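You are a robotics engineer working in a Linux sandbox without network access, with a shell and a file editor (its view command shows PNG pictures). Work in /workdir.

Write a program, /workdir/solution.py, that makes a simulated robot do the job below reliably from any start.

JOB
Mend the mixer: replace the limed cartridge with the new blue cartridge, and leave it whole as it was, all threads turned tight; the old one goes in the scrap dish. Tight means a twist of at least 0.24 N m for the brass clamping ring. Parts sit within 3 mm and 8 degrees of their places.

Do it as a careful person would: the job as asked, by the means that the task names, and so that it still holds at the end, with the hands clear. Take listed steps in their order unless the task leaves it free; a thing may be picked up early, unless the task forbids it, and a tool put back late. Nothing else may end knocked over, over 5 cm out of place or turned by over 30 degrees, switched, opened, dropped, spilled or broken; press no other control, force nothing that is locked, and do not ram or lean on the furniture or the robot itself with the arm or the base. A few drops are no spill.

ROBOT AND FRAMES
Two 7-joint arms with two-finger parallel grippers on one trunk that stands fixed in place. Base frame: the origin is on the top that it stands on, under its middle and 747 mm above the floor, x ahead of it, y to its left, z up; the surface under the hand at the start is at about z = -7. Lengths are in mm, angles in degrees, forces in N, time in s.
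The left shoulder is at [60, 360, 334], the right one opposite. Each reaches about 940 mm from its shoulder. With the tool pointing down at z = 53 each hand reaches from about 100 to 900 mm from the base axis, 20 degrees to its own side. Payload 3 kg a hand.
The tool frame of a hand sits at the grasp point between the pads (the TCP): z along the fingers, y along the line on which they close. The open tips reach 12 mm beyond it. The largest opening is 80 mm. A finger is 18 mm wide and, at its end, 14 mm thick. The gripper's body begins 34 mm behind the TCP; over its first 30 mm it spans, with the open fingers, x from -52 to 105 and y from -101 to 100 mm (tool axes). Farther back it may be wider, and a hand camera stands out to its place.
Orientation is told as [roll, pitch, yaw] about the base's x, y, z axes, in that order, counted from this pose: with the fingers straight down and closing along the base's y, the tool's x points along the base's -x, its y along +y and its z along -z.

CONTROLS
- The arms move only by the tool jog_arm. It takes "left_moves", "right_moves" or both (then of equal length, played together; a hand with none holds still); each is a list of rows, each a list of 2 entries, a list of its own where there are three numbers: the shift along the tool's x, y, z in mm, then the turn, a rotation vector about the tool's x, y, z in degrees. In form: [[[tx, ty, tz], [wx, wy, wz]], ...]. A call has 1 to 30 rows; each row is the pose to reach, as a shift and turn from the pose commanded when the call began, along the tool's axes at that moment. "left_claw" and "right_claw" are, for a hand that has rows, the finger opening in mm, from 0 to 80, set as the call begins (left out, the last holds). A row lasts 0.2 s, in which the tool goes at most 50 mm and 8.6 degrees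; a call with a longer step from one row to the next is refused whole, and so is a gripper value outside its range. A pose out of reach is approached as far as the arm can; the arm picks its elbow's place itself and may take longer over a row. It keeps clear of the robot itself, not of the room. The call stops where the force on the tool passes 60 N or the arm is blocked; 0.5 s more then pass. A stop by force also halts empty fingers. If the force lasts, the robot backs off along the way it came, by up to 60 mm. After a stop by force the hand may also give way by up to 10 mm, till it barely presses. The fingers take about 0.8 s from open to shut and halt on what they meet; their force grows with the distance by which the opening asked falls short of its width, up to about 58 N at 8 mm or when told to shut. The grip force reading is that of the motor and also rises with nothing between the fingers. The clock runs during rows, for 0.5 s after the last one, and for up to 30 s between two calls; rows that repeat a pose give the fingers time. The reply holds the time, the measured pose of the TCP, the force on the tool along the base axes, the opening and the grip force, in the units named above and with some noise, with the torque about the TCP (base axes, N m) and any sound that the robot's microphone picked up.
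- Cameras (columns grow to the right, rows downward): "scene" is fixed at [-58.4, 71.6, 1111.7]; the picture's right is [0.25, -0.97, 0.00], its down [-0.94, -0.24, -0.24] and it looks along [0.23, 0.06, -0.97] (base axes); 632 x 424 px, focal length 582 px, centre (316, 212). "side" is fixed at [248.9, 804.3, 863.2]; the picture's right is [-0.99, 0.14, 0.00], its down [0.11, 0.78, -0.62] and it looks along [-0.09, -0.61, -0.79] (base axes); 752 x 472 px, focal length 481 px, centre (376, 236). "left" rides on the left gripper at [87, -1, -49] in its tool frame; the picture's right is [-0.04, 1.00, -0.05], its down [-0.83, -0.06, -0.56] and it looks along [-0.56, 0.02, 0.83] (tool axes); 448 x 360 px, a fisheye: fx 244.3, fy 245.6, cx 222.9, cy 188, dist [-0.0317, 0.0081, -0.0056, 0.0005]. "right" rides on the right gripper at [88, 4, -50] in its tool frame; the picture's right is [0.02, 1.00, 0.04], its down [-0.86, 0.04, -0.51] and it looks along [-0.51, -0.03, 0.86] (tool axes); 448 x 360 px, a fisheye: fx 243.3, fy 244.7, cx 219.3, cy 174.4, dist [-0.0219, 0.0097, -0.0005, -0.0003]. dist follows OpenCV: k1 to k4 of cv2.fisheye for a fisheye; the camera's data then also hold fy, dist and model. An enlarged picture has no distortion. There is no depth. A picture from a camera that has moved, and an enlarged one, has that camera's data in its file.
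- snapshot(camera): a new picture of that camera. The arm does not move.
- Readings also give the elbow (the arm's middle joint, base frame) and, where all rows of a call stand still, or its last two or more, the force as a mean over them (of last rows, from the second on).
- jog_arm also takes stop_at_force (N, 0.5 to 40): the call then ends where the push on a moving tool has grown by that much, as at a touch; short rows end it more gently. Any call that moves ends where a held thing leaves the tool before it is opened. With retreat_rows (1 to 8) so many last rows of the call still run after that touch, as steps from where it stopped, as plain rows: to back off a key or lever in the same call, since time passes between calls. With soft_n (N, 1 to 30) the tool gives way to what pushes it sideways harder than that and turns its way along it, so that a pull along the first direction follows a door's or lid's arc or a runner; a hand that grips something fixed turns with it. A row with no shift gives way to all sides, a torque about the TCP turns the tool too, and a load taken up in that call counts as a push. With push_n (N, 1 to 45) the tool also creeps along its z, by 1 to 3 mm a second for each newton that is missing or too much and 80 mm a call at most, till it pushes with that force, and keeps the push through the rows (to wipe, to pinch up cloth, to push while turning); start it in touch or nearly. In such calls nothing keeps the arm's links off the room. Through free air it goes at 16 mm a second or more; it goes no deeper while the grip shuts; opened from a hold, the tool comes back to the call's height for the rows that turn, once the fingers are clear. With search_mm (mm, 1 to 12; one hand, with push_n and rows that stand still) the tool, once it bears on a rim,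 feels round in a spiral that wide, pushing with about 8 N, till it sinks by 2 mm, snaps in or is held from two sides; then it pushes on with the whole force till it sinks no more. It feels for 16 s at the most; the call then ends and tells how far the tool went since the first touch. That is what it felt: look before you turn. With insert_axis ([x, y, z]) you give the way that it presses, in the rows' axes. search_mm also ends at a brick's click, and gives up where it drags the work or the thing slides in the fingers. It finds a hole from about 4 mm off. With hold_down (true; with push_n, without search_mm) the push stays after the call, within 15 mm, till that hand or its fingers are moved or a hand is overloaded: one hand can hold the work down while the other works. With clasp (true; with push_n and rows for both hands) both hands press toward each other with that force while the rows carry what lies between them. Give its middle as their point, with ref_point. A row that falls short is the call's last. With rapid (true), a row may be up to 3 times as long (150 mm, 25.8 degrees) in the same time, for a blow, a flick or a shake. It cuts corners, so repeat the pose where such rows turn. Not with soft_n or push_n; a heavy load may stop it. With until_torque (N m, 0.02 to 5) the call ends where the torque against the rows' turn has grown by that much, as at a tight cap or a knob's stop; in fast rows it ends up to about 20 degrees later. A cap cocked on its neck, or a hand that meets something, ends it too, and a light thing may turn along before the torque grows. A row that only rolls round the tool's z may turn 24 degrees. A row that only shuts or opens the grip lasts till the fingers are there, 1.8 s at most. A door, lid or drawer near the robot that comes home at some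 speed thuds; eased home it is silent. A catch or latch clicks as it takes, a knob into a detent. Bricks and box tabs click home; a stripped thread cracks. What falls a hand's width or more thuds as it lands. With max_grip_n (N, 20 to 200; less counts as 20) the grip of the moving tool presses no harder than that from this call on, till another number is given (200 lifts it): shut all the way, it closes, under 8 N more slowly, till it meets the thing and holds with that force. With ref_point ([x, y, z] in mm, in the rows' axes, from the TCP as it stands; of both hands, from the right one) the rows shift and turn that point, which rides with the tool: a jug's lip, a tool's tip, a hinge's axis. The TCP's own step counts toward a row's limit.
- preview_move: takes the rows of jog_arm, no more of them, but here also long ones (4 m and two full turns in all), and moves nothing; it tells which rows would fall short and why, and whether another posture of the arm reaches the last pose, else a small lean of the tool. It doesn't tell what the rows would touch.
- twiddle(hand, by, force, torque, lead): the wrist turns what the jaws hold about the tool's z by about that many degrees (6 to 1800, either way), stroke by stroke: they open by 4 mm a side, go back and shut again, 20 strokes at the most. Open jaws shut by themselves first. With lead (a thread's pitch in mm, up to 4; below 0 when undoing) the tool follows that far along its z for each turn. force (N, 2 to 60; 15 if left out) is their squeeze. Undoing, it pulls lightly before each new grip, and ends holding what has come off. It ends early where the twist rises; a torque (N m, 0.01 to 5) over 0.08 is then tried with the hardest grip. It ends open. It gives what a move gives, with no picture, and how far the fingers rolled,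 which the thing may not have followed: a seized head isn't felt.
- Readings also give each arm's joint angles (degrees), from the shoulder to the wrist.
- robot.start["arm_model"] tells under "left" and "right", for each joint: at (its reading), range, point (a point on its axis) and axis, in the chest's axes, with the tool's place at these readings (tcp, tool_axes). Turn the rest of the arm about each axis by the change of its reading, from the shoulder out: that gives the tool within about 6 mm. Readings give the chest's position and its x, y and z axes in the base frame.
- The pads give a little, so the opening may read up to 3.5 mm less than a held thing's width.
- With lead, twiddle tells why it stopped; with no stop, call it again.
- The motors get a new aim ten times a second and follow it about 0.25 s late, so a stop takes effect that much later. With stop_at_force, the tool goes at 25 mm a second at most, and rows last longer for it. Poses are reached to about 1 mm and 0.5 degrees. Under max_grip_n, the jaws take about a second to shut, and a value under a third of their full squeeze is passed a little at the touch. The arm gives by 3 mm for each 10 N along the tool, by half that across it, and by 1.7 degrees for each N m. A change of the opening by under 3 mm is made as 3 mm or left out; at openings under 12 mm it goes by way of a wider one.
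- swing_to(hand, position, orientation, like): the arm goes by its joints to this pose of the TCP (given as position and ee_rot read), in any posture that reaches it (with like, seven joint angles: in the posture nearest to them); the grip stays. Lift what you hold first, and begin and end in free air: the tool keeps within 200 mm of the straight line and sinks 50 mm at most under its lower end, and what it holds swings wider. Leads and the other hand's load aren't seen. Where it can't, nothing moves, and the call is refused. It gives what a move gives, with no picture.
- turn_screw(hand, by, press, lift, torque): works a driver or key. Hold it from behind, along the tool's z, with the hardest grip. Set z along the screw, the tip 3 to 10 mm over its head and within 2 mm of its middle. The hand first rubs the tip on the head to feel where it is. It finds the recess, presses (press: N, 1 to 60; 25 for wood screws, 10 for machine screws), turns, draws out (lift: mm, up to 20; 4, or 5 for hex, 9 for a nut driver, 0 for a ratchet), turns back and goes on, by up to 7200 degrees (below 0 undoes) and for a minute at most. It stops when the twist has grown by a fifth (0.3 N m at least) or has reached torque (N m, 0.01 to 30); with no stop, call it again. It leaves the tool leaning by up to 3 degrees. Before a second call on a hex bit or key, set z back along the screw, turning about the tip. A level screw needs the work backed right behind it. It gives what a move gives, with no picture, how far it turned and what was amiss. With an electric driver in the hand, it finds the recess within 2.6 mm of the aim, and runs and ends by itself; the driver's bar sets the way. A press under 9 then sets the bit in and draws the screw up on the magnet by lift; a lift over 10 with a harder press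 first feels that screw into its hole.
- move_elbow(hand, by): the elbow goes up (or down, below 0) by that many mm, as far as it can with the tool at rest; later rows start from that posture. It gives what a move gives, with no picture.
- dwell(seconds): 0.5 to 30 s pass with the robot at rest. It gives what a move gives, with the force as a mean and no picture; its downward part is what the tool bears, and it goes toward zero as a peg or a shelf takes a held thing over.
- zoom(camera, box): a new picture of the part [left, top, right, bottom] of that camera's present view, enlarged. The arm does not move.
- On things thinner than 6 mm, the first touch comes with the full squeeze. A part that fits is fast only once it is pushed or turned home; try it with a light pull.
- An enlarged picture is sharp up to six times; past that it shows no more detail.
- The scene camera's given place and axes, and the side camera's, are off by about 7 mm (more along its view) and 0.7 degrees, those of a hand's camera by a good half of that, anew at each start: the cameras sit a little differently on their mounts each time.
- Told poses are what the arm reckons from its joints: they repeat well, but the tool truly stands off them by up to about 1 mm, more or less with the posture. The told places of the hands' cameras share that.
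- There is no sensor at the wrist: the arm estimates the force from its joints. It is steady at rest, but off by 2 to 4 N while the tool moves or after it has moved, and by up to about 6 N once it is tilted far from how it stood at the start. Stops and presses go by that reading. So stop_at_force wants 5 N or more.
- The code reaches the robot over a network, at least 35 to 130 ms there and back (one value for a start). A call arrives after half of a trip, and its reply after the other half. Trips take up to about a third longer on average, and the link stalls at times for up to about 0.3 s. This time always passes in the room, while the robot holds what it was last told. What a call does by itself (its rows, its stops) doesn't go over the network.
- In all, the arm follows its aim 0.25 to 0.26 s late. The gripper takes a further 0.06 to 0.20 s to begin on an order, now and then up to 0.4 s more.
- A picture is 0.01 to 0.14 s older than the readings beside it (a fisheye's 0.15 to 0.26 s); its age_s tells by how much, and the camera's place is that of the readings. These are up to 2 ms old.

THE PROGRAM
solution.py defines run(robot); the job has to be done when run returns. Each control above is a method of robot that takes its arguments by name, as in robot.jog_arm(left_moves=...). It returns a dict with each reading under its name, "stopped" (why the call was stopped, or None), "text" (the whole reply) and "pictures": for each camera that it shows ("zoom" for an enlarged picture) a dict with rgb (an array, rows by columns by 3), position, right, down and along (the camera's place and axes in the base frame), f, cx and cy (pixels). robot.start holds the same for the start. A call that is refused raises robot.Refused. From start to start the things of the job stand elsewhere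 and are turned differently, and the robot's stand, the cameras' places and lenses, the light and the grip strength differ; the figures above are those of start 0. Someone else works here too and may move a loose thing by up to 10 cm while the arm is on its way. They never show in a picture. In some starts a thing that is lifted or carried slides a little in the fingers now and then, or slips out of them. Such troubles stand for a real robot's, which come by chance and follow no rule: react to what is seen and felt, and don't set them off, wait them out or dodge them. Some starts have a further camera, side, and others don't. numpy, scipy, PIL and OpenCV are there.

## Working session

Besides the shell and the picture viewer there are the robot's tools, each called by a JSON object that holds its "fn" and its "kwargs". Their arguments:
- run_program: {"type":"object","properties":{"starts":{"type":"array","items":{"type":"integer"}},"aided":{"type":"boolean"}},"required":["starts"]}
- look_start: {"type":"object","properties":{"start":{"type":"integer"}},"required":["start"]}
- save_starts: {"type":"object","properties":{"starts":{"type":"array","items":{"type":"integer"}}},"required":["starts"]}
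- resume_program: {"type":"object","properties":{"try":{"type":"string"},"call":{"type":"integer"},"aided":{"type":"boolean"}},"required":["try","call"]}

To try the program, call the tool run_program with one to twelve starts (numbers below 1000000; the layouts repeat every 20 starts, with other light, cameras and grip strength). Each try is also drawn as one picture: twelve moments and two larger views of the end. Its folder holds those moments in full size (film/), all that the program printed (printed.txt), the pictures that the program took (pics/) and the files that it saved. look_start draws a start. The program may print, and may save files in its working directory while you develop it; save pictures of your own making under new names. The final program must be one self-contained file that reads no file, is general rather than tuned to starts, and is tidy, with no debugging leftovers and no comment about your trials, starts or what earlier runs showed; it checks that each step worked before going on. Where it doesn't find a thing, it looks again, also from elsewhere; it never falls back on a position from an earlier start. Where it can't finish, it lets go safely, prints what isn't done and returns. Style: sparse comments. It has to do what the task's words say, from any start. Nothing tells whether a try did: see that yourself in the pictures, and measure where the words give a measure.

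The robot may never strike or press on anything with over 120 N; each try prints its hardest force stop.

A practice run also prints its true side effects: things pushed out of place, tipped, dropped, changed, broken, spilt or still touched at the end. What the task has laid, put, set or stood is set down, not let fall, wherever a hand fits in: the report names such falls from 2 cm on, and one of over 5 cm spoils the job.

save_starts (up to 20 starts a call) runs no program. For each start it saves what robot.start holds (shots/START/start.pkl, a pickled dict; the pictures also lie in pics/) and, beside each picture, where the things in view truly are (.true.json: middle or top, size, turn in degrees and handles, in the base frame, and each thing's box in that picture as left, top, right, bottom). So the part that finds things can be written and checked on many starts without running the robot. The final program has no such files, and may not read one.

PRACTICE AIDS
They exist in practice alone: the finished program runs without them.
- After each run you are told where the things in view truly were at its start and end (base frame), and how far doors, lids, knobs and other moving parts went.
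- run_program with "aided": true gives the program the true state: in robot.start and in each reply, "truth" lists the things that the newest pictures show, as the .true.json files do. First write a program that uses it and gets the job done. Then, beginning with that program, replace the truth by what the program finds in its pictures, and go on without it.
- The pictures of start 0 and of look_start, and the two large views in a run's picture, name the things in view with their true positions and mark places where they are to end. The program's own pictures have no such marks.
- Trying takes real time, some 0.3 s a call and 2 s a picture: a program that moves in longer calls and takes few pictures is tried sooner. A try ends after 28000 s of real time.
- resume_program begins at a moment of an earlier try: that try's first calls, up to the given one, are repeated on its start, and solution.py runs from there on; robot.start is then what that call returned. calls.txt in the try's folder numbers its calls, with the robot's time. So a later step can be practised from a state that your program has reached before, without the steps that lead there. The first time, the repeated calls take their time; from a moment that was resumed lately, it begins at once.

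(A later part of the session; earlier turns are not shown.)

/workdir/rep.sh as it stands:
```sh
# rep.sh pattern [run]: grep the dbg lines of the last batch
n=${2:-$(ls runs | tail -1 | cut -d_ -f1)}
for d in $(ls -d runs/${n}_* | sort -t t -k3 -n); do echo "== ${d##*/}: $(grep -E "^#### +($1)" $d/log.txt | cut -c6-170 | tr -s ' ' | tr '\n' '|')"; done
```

{"fn": "run_program", "kwargs": {"starts": [34,35,36,37,38,39,40,41], "aided": true}}

```text
start 34: the program ran to its end; ended at 503 s after 372 calls; force stops 0; side effects: none; picture: runs/037_start34/film.png
truly, at the start (base frame, mm): blue cartridge middle [246.0, 14.0, 31.0], turned 141.0 degrees; chrome shroud middle [249.0, 159.0, 110.0], turned -78.0 degrees; mixer lever middle [218.0, 152.0, 141.0], turned -78.0 degrees; scrap dish top [141.0, -28.0, -1.0], turned -2.0 degrees; basin mixer leaflet middle [484.0, 434.0, 134.0], turned -82.0 degrees
truly, at the end (base frame, mm): blue cartridge middle [247.0, 158.0, 110.0], turned -75.0 degrees; brass clamping ring middle [249.0, 159.0, 106.0], turned 67.0 degrees; chrome shroud middle [249.0, 159.0, 110.0], turned -30.0 degrees; mixer lever middle [218.0, 152.0, 141.0], turned -78.0 degrees; limed cartridge middle [142.0, -30.0, 35.0], turned 12.0 degrees; scrap dish top [141.0, -28.0, -1.0], turned -2.0 degrees; basin mixer leaflet middle [485.0, 436.0, 134.0], turned -82.0 degrees
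DONE
calls 372 time 502.9

start 35: the program ran to its end; ended at 539 s after 419 calls; force stops 0; side effects: none; picture: runs/037_start35/film.png
truly, at the start (base frame, mm): blue cartridge middle [244.0, 222.0, 34.0], turned -56.0 degrees; chrome shroud middle [302.0, 143.0, 113.0], turned -85.0 degrees; mixer lever middle [270.0, 140.0, 146.0], turned -85.0 degrees; scrap dish top [128.0, -185.0, 1.0], turned -125.0 degrees; basin mixer leaflet middle [570.0, 455.0, 134.0], turned -80.0 degrees
truly, at the end (base frame, mm): blue cartridge middle [300.0, 143.0, 114.0], turned -86.0 degrees; chrome shroud middle [302.0, 143.0, 113.0], turned -60.0 degrees; mixer lever middle [270.0, 140.0, 146.0], turned -84.0 degrees; limed cartridge middle [124.0, -187.0, 38.0], turned -58.0 degrees; scrap dish top [128.0, -185.0, 1.0], turned -125.0 degrees; basin mixer leaflet middle [570.0, 455.0, 134.0], turned -80.0 degrees
! put in the blue cartridge: something is in the way of the blue cartridge
DONE
calls 419 time 539.2

start 36: the program ran to its end; ended at 556 s after 489 calls; force stops 1, the hardest at 60 N; side effects: none; picture: runs/037_start36/film.png
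truly, at the start (base frame, mm): blue cartridge middle [216.0, -183.0, 35.0], turned -141.0 degrees; chrome shroud middle [294.0, 3.0, 118.0], turned -83.0 degrees; mixer lever middle [260.0, -1.0, 151.0], turned -83.0 degrees; scrap dish top [114.0, -98.0, 1.0], turned -179.0 degrees; basin mixer leaflet middle [550.0, 327.0, 122.0], turned -62.0 degrees
truly, at the end (base frame, mm): blue cartridge middle [292.0, 3.0, 118.0], turned -87.0 degrees; chrome shroud middle [294.0, 3.0, 118.0], turned -85.0 degrees; mixer lever middle [260.0, -1.0, 151.0], turned -83.0 degrees; limed cartridge middle [116.0, -97.0, 39.0], turned -180.0 degrees; scrap dish top [115.0, -98.0, 1.0], turned -179.0 degrees; basin mixer leaflet middle [550.0, 327.0, 122.0], turned -62.0 degrees
! put the limed cartridge in the scrap dish: the limed cartridge cannot be brought to its place
DONE
calls 489 time 555.6

start 37: the program ran to its end; ended at 635 s after 443 calls; force stops 0; side effects: none; picture: runs/037_start37/film.png
truly, at the start (base frame, mm): blue cartridge middle [391.0, -10.0, 35.0], turned -31.0 degrees; chrome shroud middle [250.0, 28.0, 110.0], turned -76.0 degrees; mixer lever middle [220.0, 21.0, 141.0], turned -76.0 degrees; scrap dish top [226.0, -147.0, 3.0], turned -54.0 degrees; basin mixer leaflet middle [508.0, 320.0, 140.0], turned -85.0 degrees
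truly, at the end (base frame, mm): blue cartridge middle [248.0, 28.0, 110.0], turned -74.0 degrees; chrome shroud middle [250.0, 28.0, 110.0], turned -60.0 degrees; mixer lever middle [198.0, 183.0, 14.0], turned 124.0 degrees; limed cartridge middle [224.0, -147.0, 38.0], turned -90.0 degrees; scrap dish top [226.0, -147.0, 3.0], turned -54.0 degrees; basin mixer leaflet middle [508.0, 320.0, 140.0], turned -85.0 degrees
! put on the lever: the lever does not go on
! put on the lever: the hand cannot get at the lever
! put on the lever: something is in the way of the lever
! put on the lever: something is in the way of the lever
TROUBLE Not done: put on the lever
calls 443 time 634.9

start 38: the program ran to its end; ended at 527 s after 388 calls; force stops 0; side effects: none; picture: runs/037_start38/film.png
truly, at the start (base frame, mm): blue cartridge middle [315.0, 83.0, 35.0], turned 138.0 degrees; chrome shroud middle [234.0, 79.0, 119.0], turned -80.0 degrees; mixer lever middle [201.0, 73.0, 152.0], turned -80.0 degrees; scrap dish top [208.0, -132.0, 1.0], turned -31.0 degrees; basin mixer leaflet middle [460.0, 337.0, 137.0], turned -77.0 degrees
truly, at the end (base frame, mm): blue cartridge middle [233.0, 78.0, 119.0], turned -77.0 degrees; chrome shroud middle [234.0, 79.0, 119.0], turned -48.0 degrees; mixer lever middle [201.0, 73.0, 152.0], turned -80.0 degrees; limed cartridge middle [208.0, -133.0, 39.0], turned -90.0 degrees; scrap dish top [208.0, -132.0, 1.0], turned -31.0 degrees; basin mixer leaflet middle [460.0, 337.0, 137.0], turned -77.0 degrees
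! put the limed cartridge in the scrap dish: the limed cartridge does not come off
DONE
calls 388 time 526.8

start 39: the program ran to its end; ended at 649 s after 494 calls; force stops 0; side effects: none; picture: runs/037_start39/film.png
truly, at the start (base frame, mm): blue cartridge middle [153.0, 62.0, 32.0], turned -121.0 degrees; chrome shroud middle [310.0, 47.0, 116.0], turned -83.0 degrees; mixer lever middle [275.0, 43.0, 151.0], turned -83.0 degrees; scrap dish top [412.0, -185.0, -3.0], turned -77.0 degrees; basin mixer leaflet middle [556.0, 479.0, 135.0], turned -83.0 degrees
truly, at the end (base frame, mm): blue cartridge middle [308.0, 47.0, 117.0], turned -83.0 degrees; brass clamping ring middle [310.0, 47.0, 113.0], turned 78.0 degrees; chrome shroud middle [310.0, 47.0, 116.0], turned -90.0 degrees; mixer lever middle [275.0, 43.0, 151.0], turned -83.0 degrees; limed cartridge middle [407.0, -184.0, 36.0], turned -119.0 degrees; scrap dish top [412.0, -185.0, -3.0], turned -77.0 degrees; basin mixer leaflet middle [556.0, 479.0, 135.0], turned -83.0 degrees
! put on the lever: the lever does not go on
! put on the lever: the lever does not go on
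! put on the lever: the lever does not go on
DONE
calls 494 time 649.3

start 40: the program ran to its end; ended at 512 s after 400 calls; force stops 1, the hardest at 241 N; side effects: none; picture: runs/037_start40/film.png
truly, at the start (base frame, mm): blue cartridge middle [252.0, 161.0, 33.0], turned -74.0 degrees; chrome shroud middle [199.0, 77.0, 119.0], turned -77.0 degrees; mixer lever middle [165.0, 69.0, 153.0], turned -77.0 degrees; scrap dish top [76.0, -139.0, -3.0], turned 12.0 degrees; basin mixer leaflet middle [474.0, 401.0, 122.0], turned -86.0 degrees
truly, at the end (base frame, mm): blue cartridge middle [198.0, 77.0, 119.0], turned -76.0 degrees; chrome shroud middle [199.0, 77.0, 119.0], turned -60.0 degrees; mixer lever middle [165.0, 69.0, 153.0], turned -77.0 degrees; limed cartridge middle [74.0, -140.0, 37.0], turned -90.0 degrees; scrap dish top [76.0, -139.0, -3.0], turned 12.0 degrees; basin mixer leaflet middle [474.0, 401.0, 122.0], turned -86.0 degrees
! put in the blue cartridge: the camera cannot be brought to [252. 156.  33.]
DONE
calls 400 time 511.5

start 41: the program ran to its end; ended at 1156 s after 671 calls; force stops 0; side effects: none; picture: runs/037_start41/film.png
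truly, at the start (base frame, mm): blue cartridge middle [325.0, 117.0, 29.0], turned -107.0 degrees; chrome shroud middle [260.0, 152.0, 105.0], turned -80.0 degrees; mixer lever middle [230.0, 147.0, 135.0], turned -80.0 degrees; scrap dish top [151.0, -195.0, -2.0], turned -88.0 degrees; basin mixer leaflet middle [580.0, 387.0, 126.0], turned -78.0 degrees
truly, at the end (base frame, mm): blue cartridge middle [258.0, 152.0, 105.0], turned -83.0 degrees; chrome shroud middle [260.0, 152.0, 105.0], turned -59.0 degrees; mixer lever middle [262.0, -97.0, 7.0], turned -70.0 degrees; limed cartridge middle [149.0, -199.0, 33.0], turned -59.0 degrees; scrap dish top [151.0, -195.0, -2.0], turned -88.0 degrees; basin mixer leaflet middle [580.0, 387.0, 126.0], turned -78.0 degrees
! put on the shroud: the shroud does not go on
! put on the lever: the lever is not to be found
! put on the lever: the lever has moved
! put on the lever: the lever is not to be found
! put on the lever: the camera cannot be brought to [ 48. 258.  16.]
TROUBLE Not done: put on the lever
calls 671 time 1155.5
```

```bash
cd /workdir && sh rep.sh 'cap|tight|in |on |undone'
```

```text
== 037_start34: cap0 [248.7 158.4 154.5] 0.954 felt 154.2|cap [248.7 158.4 154.3] 191.9 0.954 0.16 8| undone 6| in 0.8 [0.5 0.1 2.2]| on ring 4.2 | tight 5 44 [0.17, 0.53, 0.35, 0.57] 67.4 | on shroud 1.8 | on lever 0.4 |
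== 037_start35: cap0 [302.8 142.5 158.8] 0.966 felt 158.5|cap [302.8 142.5 158.6] 185.0 0.967 0.17 8| undone 5| in 0.9 [ 1.1 1.3 -0.4]| on ring 3.8 | tight 5 91 [-0.2, 0.26, 1.58, 1.55] 44.9 | on shroud 0.1 snap| on lever 0.9 |
== 037_start36: cap0 [293.7 3.6 164.9] 1.002 felt 165.3|cap [293.7 3.6 165.2] 187.2 1.002 0.15 8| undone 6| in 0.4 [-1.9 -2. 3. ]| on ring 5.2 | tight 6 11 [-0.14, -0.16, 0.14, 0.4] 35.7 | on shroud 2.0 | on lever 2.2 |
== 037_start37: cap0 [250.1 28.5 152.3] 0.912 felt 153.0|cap [250.1 28.5 152.9] 193.5 0.911 0.2 8| undone 6| in 0.1 [0.8 1.1 3.7]| on ring 3.9 | tight 6 55 [-0.22, 0.26, 0.17, 0.55] 40.0 | on shroud 0.7 | on lever 16.0 |
== 037_start38: cap0 [234.2 78.6 166.1] 1.003 felt 166.4|cap [234.2 78.6 166.3] 190.2 1.002 0.14 8| undone 4| in 0.6 [ 1.3 2. -0.4]| on ring 3.8 | tight 5 121 [0.02, -0.16, -0.09, 0.66] 33.4 | on shroud 0.4 | on lever -0.0 |
== 037_start39: cap0 [309.3 47.2 164.8] 1.013 felt 164.5|cap [309.3 47.2 164.6] 187.1 1.014 0.24 8| undone 6| in 0.4 [ 1.4 -1.7 1.4]| on ring 4.7 | tight 6 110 [0.05, 0.58, 0.39, 0.49] 35.4 | on shroud 0.9 | on lever 17.1 | on lever 17.0 | on lever 16.6 | on lever 0.1 |
== 037_start40: cap0 [199.2 76.9 167.3] 1.042 felt 167.7|cap [199.2 76.9 167.6] 192.6 1.041 0.27 8| undone 6| in 0.1 [0.5 2. 0.1]| on ring 8.5 | tight 8 43 [-0.12, 0.31, 0.97, 0.91] 34.9 | on shroud 1.5 | on lever 1.8 |
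== 037_start41: cap0 [260.1 151.7 147.9] 0.916 felt 147.8|cap [260.1 151.7 147.8] 189.6 0.916 0.25 8| undone 6| in 1.4 [-1.2 -1.6 -0.8]| on ring 7.3 | tight 7 99 [0.0, 0.24, 0.18, 0.19] 35.9 | on shroud 14.0 | on shroud 1.9 |
```

```bash
cd /workdir && ls && wc -l src/*.py && cat b.sh rep.sh
```

```text
__pycache__
b.sh
ba.py
base.py
dv.py
e.py
e_next.py
exp_lib.py
last.sh
mont.py
pics
rep.sh
runs
shots
show.py
solution.py
src
start0
t1.py
t2.py
t3.py
t4.py
t5.py
t_marks.py
  128 src/a_geom.py
  135 src/b_arm.py
   77 src/c_marks.py
  182 src/d_shapes.py
  116 src/e_bench.py
  123 src/f_scene.py
  171 src/g_eyes.py
  156 src/h_hands.py
  198 src/i_job.py
   55 src/z_dev.py
 1341 total
cd /workdir; cat src/[a-y]_*.py $1 src/z_dev.py > solution.py; python3 -m py_compile solution.py
# rep.sh pattern [run]: grep the dbg lines of the last batch
n=${2:-$(ls runs | tail -1 | cut -d_ -f1)}
for d in $(ls -d runs/${n}_* | sort -t t -k3 -n); do echo "== ${d##*/}: $(grep -E "^#### +($1)" $d/log.txt | cut -c6-170 | tr -s ' ' | tr '\n' '|')"; done
```

```bash
cd /workdir && cat src/a_geom.py src/b_arm.py src/c_marks.py
```

```text
"""Replace the cartridge of a basin mixer. Lengths are in mm, angles in degrees, forces in N."""
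from contextlib import suppress
from dataclasses import dataclass
from itertools import chain, product

import cv2
import numpy as np
from scipy.optimize import least_squares
from scipy.spatial.transform import Rotation

UP = np.array([0.0, 0.0, 1.0])
FINGERS_DOWN = np.diag([-1.0, 1.0, -1.0])
PALM, TIPS = 34.0, 12.0


class Trouble(Exception):
    """A step did not work."""


def wrap(angle):
    return (angle + 180.0) % 360.0 - 180.0


def length(v):
    return np.linalg.norm(v, axis=-1)


def unit(v):
    return v / (length(v)[..., None] + 1e-12)


def heading(v):
    return np.degrees(np.arctan2(v[1], v[0]))


def toward(angle):
    return np.array([np.cos(np.radians(angle)), np.sin(np.radians(angle)), 0.0])


def at_height(p, z):
    return np.array([p[0], p[1], z], float)


def turn(rotvec):
    return Rotation.from_rotvec(rotvec, degrees=True).as_matrix()


def rotvec_of(R):
    return Rotation.from_matrix(R).as_rotvec(degrees=True)


def swing(a, b):
    """The shortest rotation vector that takes direction a to direction b."""
    axis = np.cross(a, b)
    return unit(axis + [1e-9, 0, 0]) * np.degrees(np.arctan2(length(axis), a @ b))


def down(yaw, pitch=0.0, roll=0.0):
    """Tool axes; a positive pitch leans the hand away from its camera's side."""
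    return Rotation.from_euler('xyz', [roll, pitch, yaw], degrees=True).as_matrix() @ FINGERS_DOWN


def grid(centre, half, step):
    """Level square of points; x grows with the column, y with the row."""
    ticks = np.arange(-round(half / step), round(half / step) + 1) * step
    x, y = np.meshgrid(ticks, ticks)
    return np.stack([x, y, 0 * x], -1) + np.asarray(centre, float)


class View:
    """A picture with its camera."""

    def __init__(self, picture):
        self.lens = picture
        self.rgb = picture['rgb']
        self.eye = np.array(picture['position'], float)
        self.axes = np.array([picture['right'], picture['down'], picture['along']], float).T
        self.tool = None
        self.opening = None

    def mounted(self, mount):
        p, R = self.tool
        self.eye, self.axes = p + R @ mount[0], R @ mount[1]
        return self

    def project(self, points):
        lens = self.lens
        local = (np.asarray(points, float) - self.eye) @ self.axes
        xy, z = local[..., :2], local[..., 2]
        if lens.get('model') == 'fisheye':
            radius = length(xy) + 1e-9
            t = np.arctan2(radius, np.maximum(z, 1e-3))
            gain = t * np.polyval([*lens['dist'][::-1], 1.0], t * t) / radius
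        else:
            gain = 1.0 / np.maximum(z, 1e-3)
        return xy * gain[..., None] * [lens['f'], lens.get('fy', lens['f'])] + [lens['cx'], lens['cy']]

    def inside(self, uv):
        rows, columns = self.rgb.shape[:2]
        return (uv > 1).all(-1) & (uv < [columns - 2, rows - 2]).all(-1)

    def behind_hand(self, points):
        if self.tool is None:
            return np.zeros(points.shape[:-1], bool)
        p, R = self.tool
        eye, local = (self.eye - p) @ R, (points - p) @ R
        hidden = False
        for x in (32.0, 10.0, 0.0, -10.0):
            crossing = eye + (local - eye) * (eye[0] - x) / np.maximum(eye[0] - local[..., :1], 1e-3)
            out, z = np.abs(crossing[..., 1]) - self.opening / 2, crossing[..., 2]
            finger = (x < 20) & (z < TIPS + 1) & (out > -0.3) & (out < 20 - z / 2)
            hidden = hidden | (local[..., 0] < x) & (finger | (z < -PALM))
        return hidden

    def sample(self, points, image=None):
        """Picture values at a 2-D array of points, and which of these are in the picture."""
        uv = self.project(points).astype(np.float32)
        image = self.rgb.astype(np.float32) if image is None else image
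        return cv2.remap(image, uv, None, cv2.INTER_LINEAR, borderMode=cv2.BORDER_REPLICATE), self.inside(uv)

    def pixels_per_mm(self, point):
        a, b = self.project([point, point + self.axes[:, 0]])
        return float(length(a - b))

    def smoothed(self, point, mm):
        sigma = np.clip(mm * self.pixels_per_mm(point), 0.6, 12.0)
        return cv2.GaussianBlur(self.rgb.astype(np.float32), (0, 0), sigma)


class Arm:
    def __init__(self, robot, hand):
        self.robot, self.hand = robot, hand
        self.side = 1 if hand == 'left' else -1
        self.shoulder = at_height(robot.start['arm_model'][hand]['point'][0], 0.0)
        self.read(robot.start)
        self.aim = self.p, self.R
        self.lens = robot.start['pictures'][hand]
        told = View(self.lens)
        self.told_mount = self.mount = (self.R.T @ (told.eye - self.p), self.R.T @ told.axes)
        self.calibrated = False

    def read(self, reply):
        self.reply = reply
        self.p = np.array(reply[self.hand + '_position'], float)
        roll, pitch, yaw = reply[self.hand + '_ee_rot']
        self.R = down(yaw, pitch, roll)
        self.force = np.array(reply[self.hand + '_force'], float)
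        self.width = reply[self.hand + '_grip_width']
        self.joints = np.array(reply[self.hand + '_joint angles'], float)
        self.stopped = reply['stopped']
        self.heard = str(reply.get('heard', ''))

    def rows(self, poses):
        p0, R0 = self.aim
        return {self.hand + '_moves': [[(R0.T @ (p - p0)).tolist(), rotvec_of(R0.T @ R).tolist()] for p, R in poses]}

    def follow(self, poses, claw=None, **options):
        """Passes through the poses; False if the arm was stopped on the way."""
        if claw is not None:
            options[self.hand + '_claw'] = float(np.clip(claw, 0, 80))
        for first in range(0, len(poses), 30):
            chunk = poses[first:first + 30]
            self.read(self.robot.jog_arm(**self.rows(chunk), **options))
            self.aim = (self.p, self.R) if self.stopped or 'push_n' in options else chunk[-1]
            if self.stopped:
                return False
        return True

    def wait(self, rows=1, claw=None, **options):
        self.follow([self.aim] * rows, claw, **options)

    def shift(self, by, step=25.0, claw=None, **options):
        (p, R), count = self.aim, max(1, int(np.ceil(length(by) / step)))
        return self.follow([(p + by * k / count, R) for k in range(1, count + 1)], claw, **options)

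    def twist(self, angle, rise=0.0, step=20.0, **options):
        """Turns clockwise about the upright through the TCP."""
        (p, R), count = self.aim, max(1, int(np.ceil(abs(angle) / step)))
        shares = np.arange(1, count + 1) / count
        return self.follow([(p + rise * k * UP, turn(-angle * k * UP) @ R) for k in shares], **options)

    def polar(self, p, R):
        """A pose as bearing and distance from the shoulder, height, wrist angle from mid-range, and lean."""
        lean = swing(-UP, R[:, 2])
        yaw = heading(-(turn(-lean) @ R)[:, 0])
        out = p - self.shoulder
        return np.array([heading(out), length(out[:2]), p[2], wrap(yaw - self.mid_yaw(p)), *lean[:2]])

    def pose_of(self, polar):
        p = self.shoulder + polar[1] * toward(polar[0]) + polar[2] * UP
        return p, turn([*polar[4:], 0.0]) @ down(polar[3] + self.mid_yaw(p))

    def mid_yaw(self, p):
        return heading(p - self.shoulder) - 45.0 * self.side

    def route(self, p, R, over=None, step=40.0):
        """Poses round the shoulder that keep the wrist in range, by way of the height over."""
        corners = [self.polar(*self.aim), self.polar(p, R)]
        if over is not None:
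            raised = [np.r_[c[:2], max(c[2], over), c[3:]] for c in corners]
            corners = [corners[0], *raised, corners[1]]
        poses = []
        for a, b in zip(corners, corners[1:]):
            d = b - a
            way = length([np.radians(d[0]) * max(a[1], b[1]), d[1], d[2]])
            angle = length([d[0] + d[3], 1.3 * d[4], 1.3 * d[5]])
            count = int(np.ceil(max(way / step, angle / 7.5)))
            poses += [self.pose_of(a + d * k / count) for k in range(1, count + 1)]
        return poses + [(p, R)]

    def reaches(self, p, R, over=None):
        if abs(self.polar(p, R)[3]) > 155:
            return False
        poses = self.route(p, R, over)
        poses = poses[::-int(np.ceil(len(poses) / 15))][::-1]
        try:
            return 'fall short' not in self.robot.preview_move(**self.rows(poses))['text']
        except self.robot.Refused:
            return False

    def miss(self, p, R):
        return max(length(p - self.p), length(rotvec_of(self.R.T @ R)))

    def go(self, p, R=None, over=None, claw=None, step=40.0, within=3.0):
        """A move through free air."""
        R = self.aim[1] if R is None else R
        for _ in range(2):
            if not self.follow(self.route(p, R, over, step), claw):
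                raise Trouble(f'the {self.hand} hand was {self.stopped}')
            if self.miss(p, R) < 3:
                break
            self.aim, over = (self.p, self.R), None
        else:
            raise Trouble(f'the {self.hand} hand cannot get to {np.round(p)}')
        for _ in range(4):
            if self.miss(p, R) < within:
                break
            self.follow([(p + 0.5 * (p - self.p), turn(0.5 * rotvec_of(R @ self.R.T)) @ R)])
            self.aim = p, R

    def view_of(self, picture):
        view = View(picture)
        R = view.axes @ self.told_mount[1].T
        view.tool, view.opening = (view.eye - R @ self.told_mount[0], R), self.width
        return view.mounted(self.mount)

    def snapshot(self):
        return self.view_of(self.robot.snapshot(camera=self.hand)['pictures'][self.hand])

    def look(self, point, size):
        camera = View(self.lens)
        camera.tool = self.p, self.R
        return self.view_of(enlarge(self.robot, self.hand, camera.mounted(self.mount), point, size))


def enlarge(robot, name, camera, point, size):
    """An enlarged picture, about size mm wide, round a point."""
    rows, columns = camera.rgb.shape[:2]
    half = np.clip(camera.lens['f'] * np.arctan(size / 2 / length(point - camera.eye)), 16, rows / 2)
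    u, v = np.clip(camera.project(point), half, [columns - half, rows - half])
    box = [float(edge) for edge in (u - half, v - half, u + half, v + half)]
    return robot.zoom(camera=name, box=box)['pictures']['zoom']


# The red and the blue mark on the lever's cap: distance from the axis, half width, half length.
MARK = (3.62, 2.64, 4.2)


def mark_shapes(offsets, handle, scale, soft):
    across, along = offsets @ toward(handle - 90) / scale, offsets @ toward(handle) / scale

    def band(t, half):
        return 0.5 - 0.5 * np.tanh((np.abs(t) - half) / soft)

    return [band(across - sign * MARK[0], MARK[1]) * band(along, MARK[2]) for sign in (1, -1)]


def warmth(rgb):
    return (rgb[..., 0] - rgb[..., 2]) / (rgb.sum(-1) + 40.0)


def find_marks(view, centre, half, scale=1.0):
    """Best match of the cap's marks at the height of centre: score, place, the handle's heading."""
    points = grid(centre, half + 11, 1.0)
    rgb, seen = view.sample(points, view.smoothed(centre, 0.4))
    image = (warmth(rgb) * seen).astype(np.float32)
    spread = np.sqrt(np.maximum(cv2.blur(image ** 2, (23, 23)) - cv2.blur(image, (23, 23)) ** 2, 0) + 0.012 ** 2)
    best = (0.0, centre, 0.0)
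    for handle in range(0, 360, 15):
        red, blue = mark_shapes(grid(np.zeros(3), 11, 1.0), handle, scale, 1.0)
        pattern = ((red - blue) / (red - blue).std() / red.size).astype(np.float32)
        match = (cv2.filter2D(image, -1, pattern) / spread)[11:-11, 11:-11]
        row, column = np.unravel_index(match.argmax(), match.shape)
        if match[row, column] > best[0]:
            best = (float(match[row, column]), points[row + 11, column + 11], float(handle))
    return best


def fit_marks(view, centre, handle, scale):
    """Middles of the red and the blue mark, at the height of centre."""
    points = grid(centre, 11, 0.25)
    rgb = view.sample(points, view.smoothed(centre, 0.25))[0]
    tint = (rgb[..., 0] - rgb[..., 2]).ravel()
    offsets = (points - centre).reshape(-1, 3)

    def misfit(x):
        red, blue = mark_shapes(offsets - [x[0], x[1], 0], x[2], x[3], 0.5)
        basis = np.column_stack([red, blue, np.ones_like(red), offsets[:, :2]])
        return basis @ np.linalg.lstsq(basis, tint, rcond=None)[0] - tint

    x = least_squares(misfit, [0, 0, handle, scale], x_scale=[1, 1, 10, 0.1], max_nfev=25).x
    across = MARK[0] * x[3] * toward(x[2] - 90)
    return centre + [x[0], x[1], 0] + np.array([across, -across])


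def read_handle(views, cap, scale):
    """Heading of an upright lever's handle."""
    sightings = [(find_marks(view, cap, 4, scale), view) for view in views]
    (score, place, handle), view = max(sightings, key=lambda s: s[0][0])
    if score < 0.7:
        raise Trouble("the lever's marks do not show")
    red, blue = fit_marks(view, place, handle, scale)
    return heading(red - blue) + 90


def solve_mount(told, sightings, cap, handle, height_error=20.0):
    """Adjust the camera's mount to views of the marks: mount, cap, handle, scale, and each view's misfit."""
    def mount_of(x):
        return told[0] + x[:3], turn(x[3:6]) @ told[1]

    def misfit(x):
        across = MARK[0] * x[10] * toward(x[9] - 90)
        marks = x[6:9] + np.array([across, -across])
        errors = [(view.mounted(mount_of(x)).project(marks) - uv) / view.pixels_per_mm(cap) for view, uv in sightings]
        return np.r_[np.ravel(errors) / 0.2, x[:3] / 4.0, x[3:6] / 0.4, (x[6:9] - cap) / [20, 20, height_error]]

    fit = least_squares(misfit, np.r_[np.zeros(6), cap, handle, 1.0])
    errors = 0.2 * np.abs(fit.fun[:-9]).reshape(-1, 4).max(1)
    return mount_of(fit.x), fit.x[6:9], fit.x[9], fit.x[10], errors
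```

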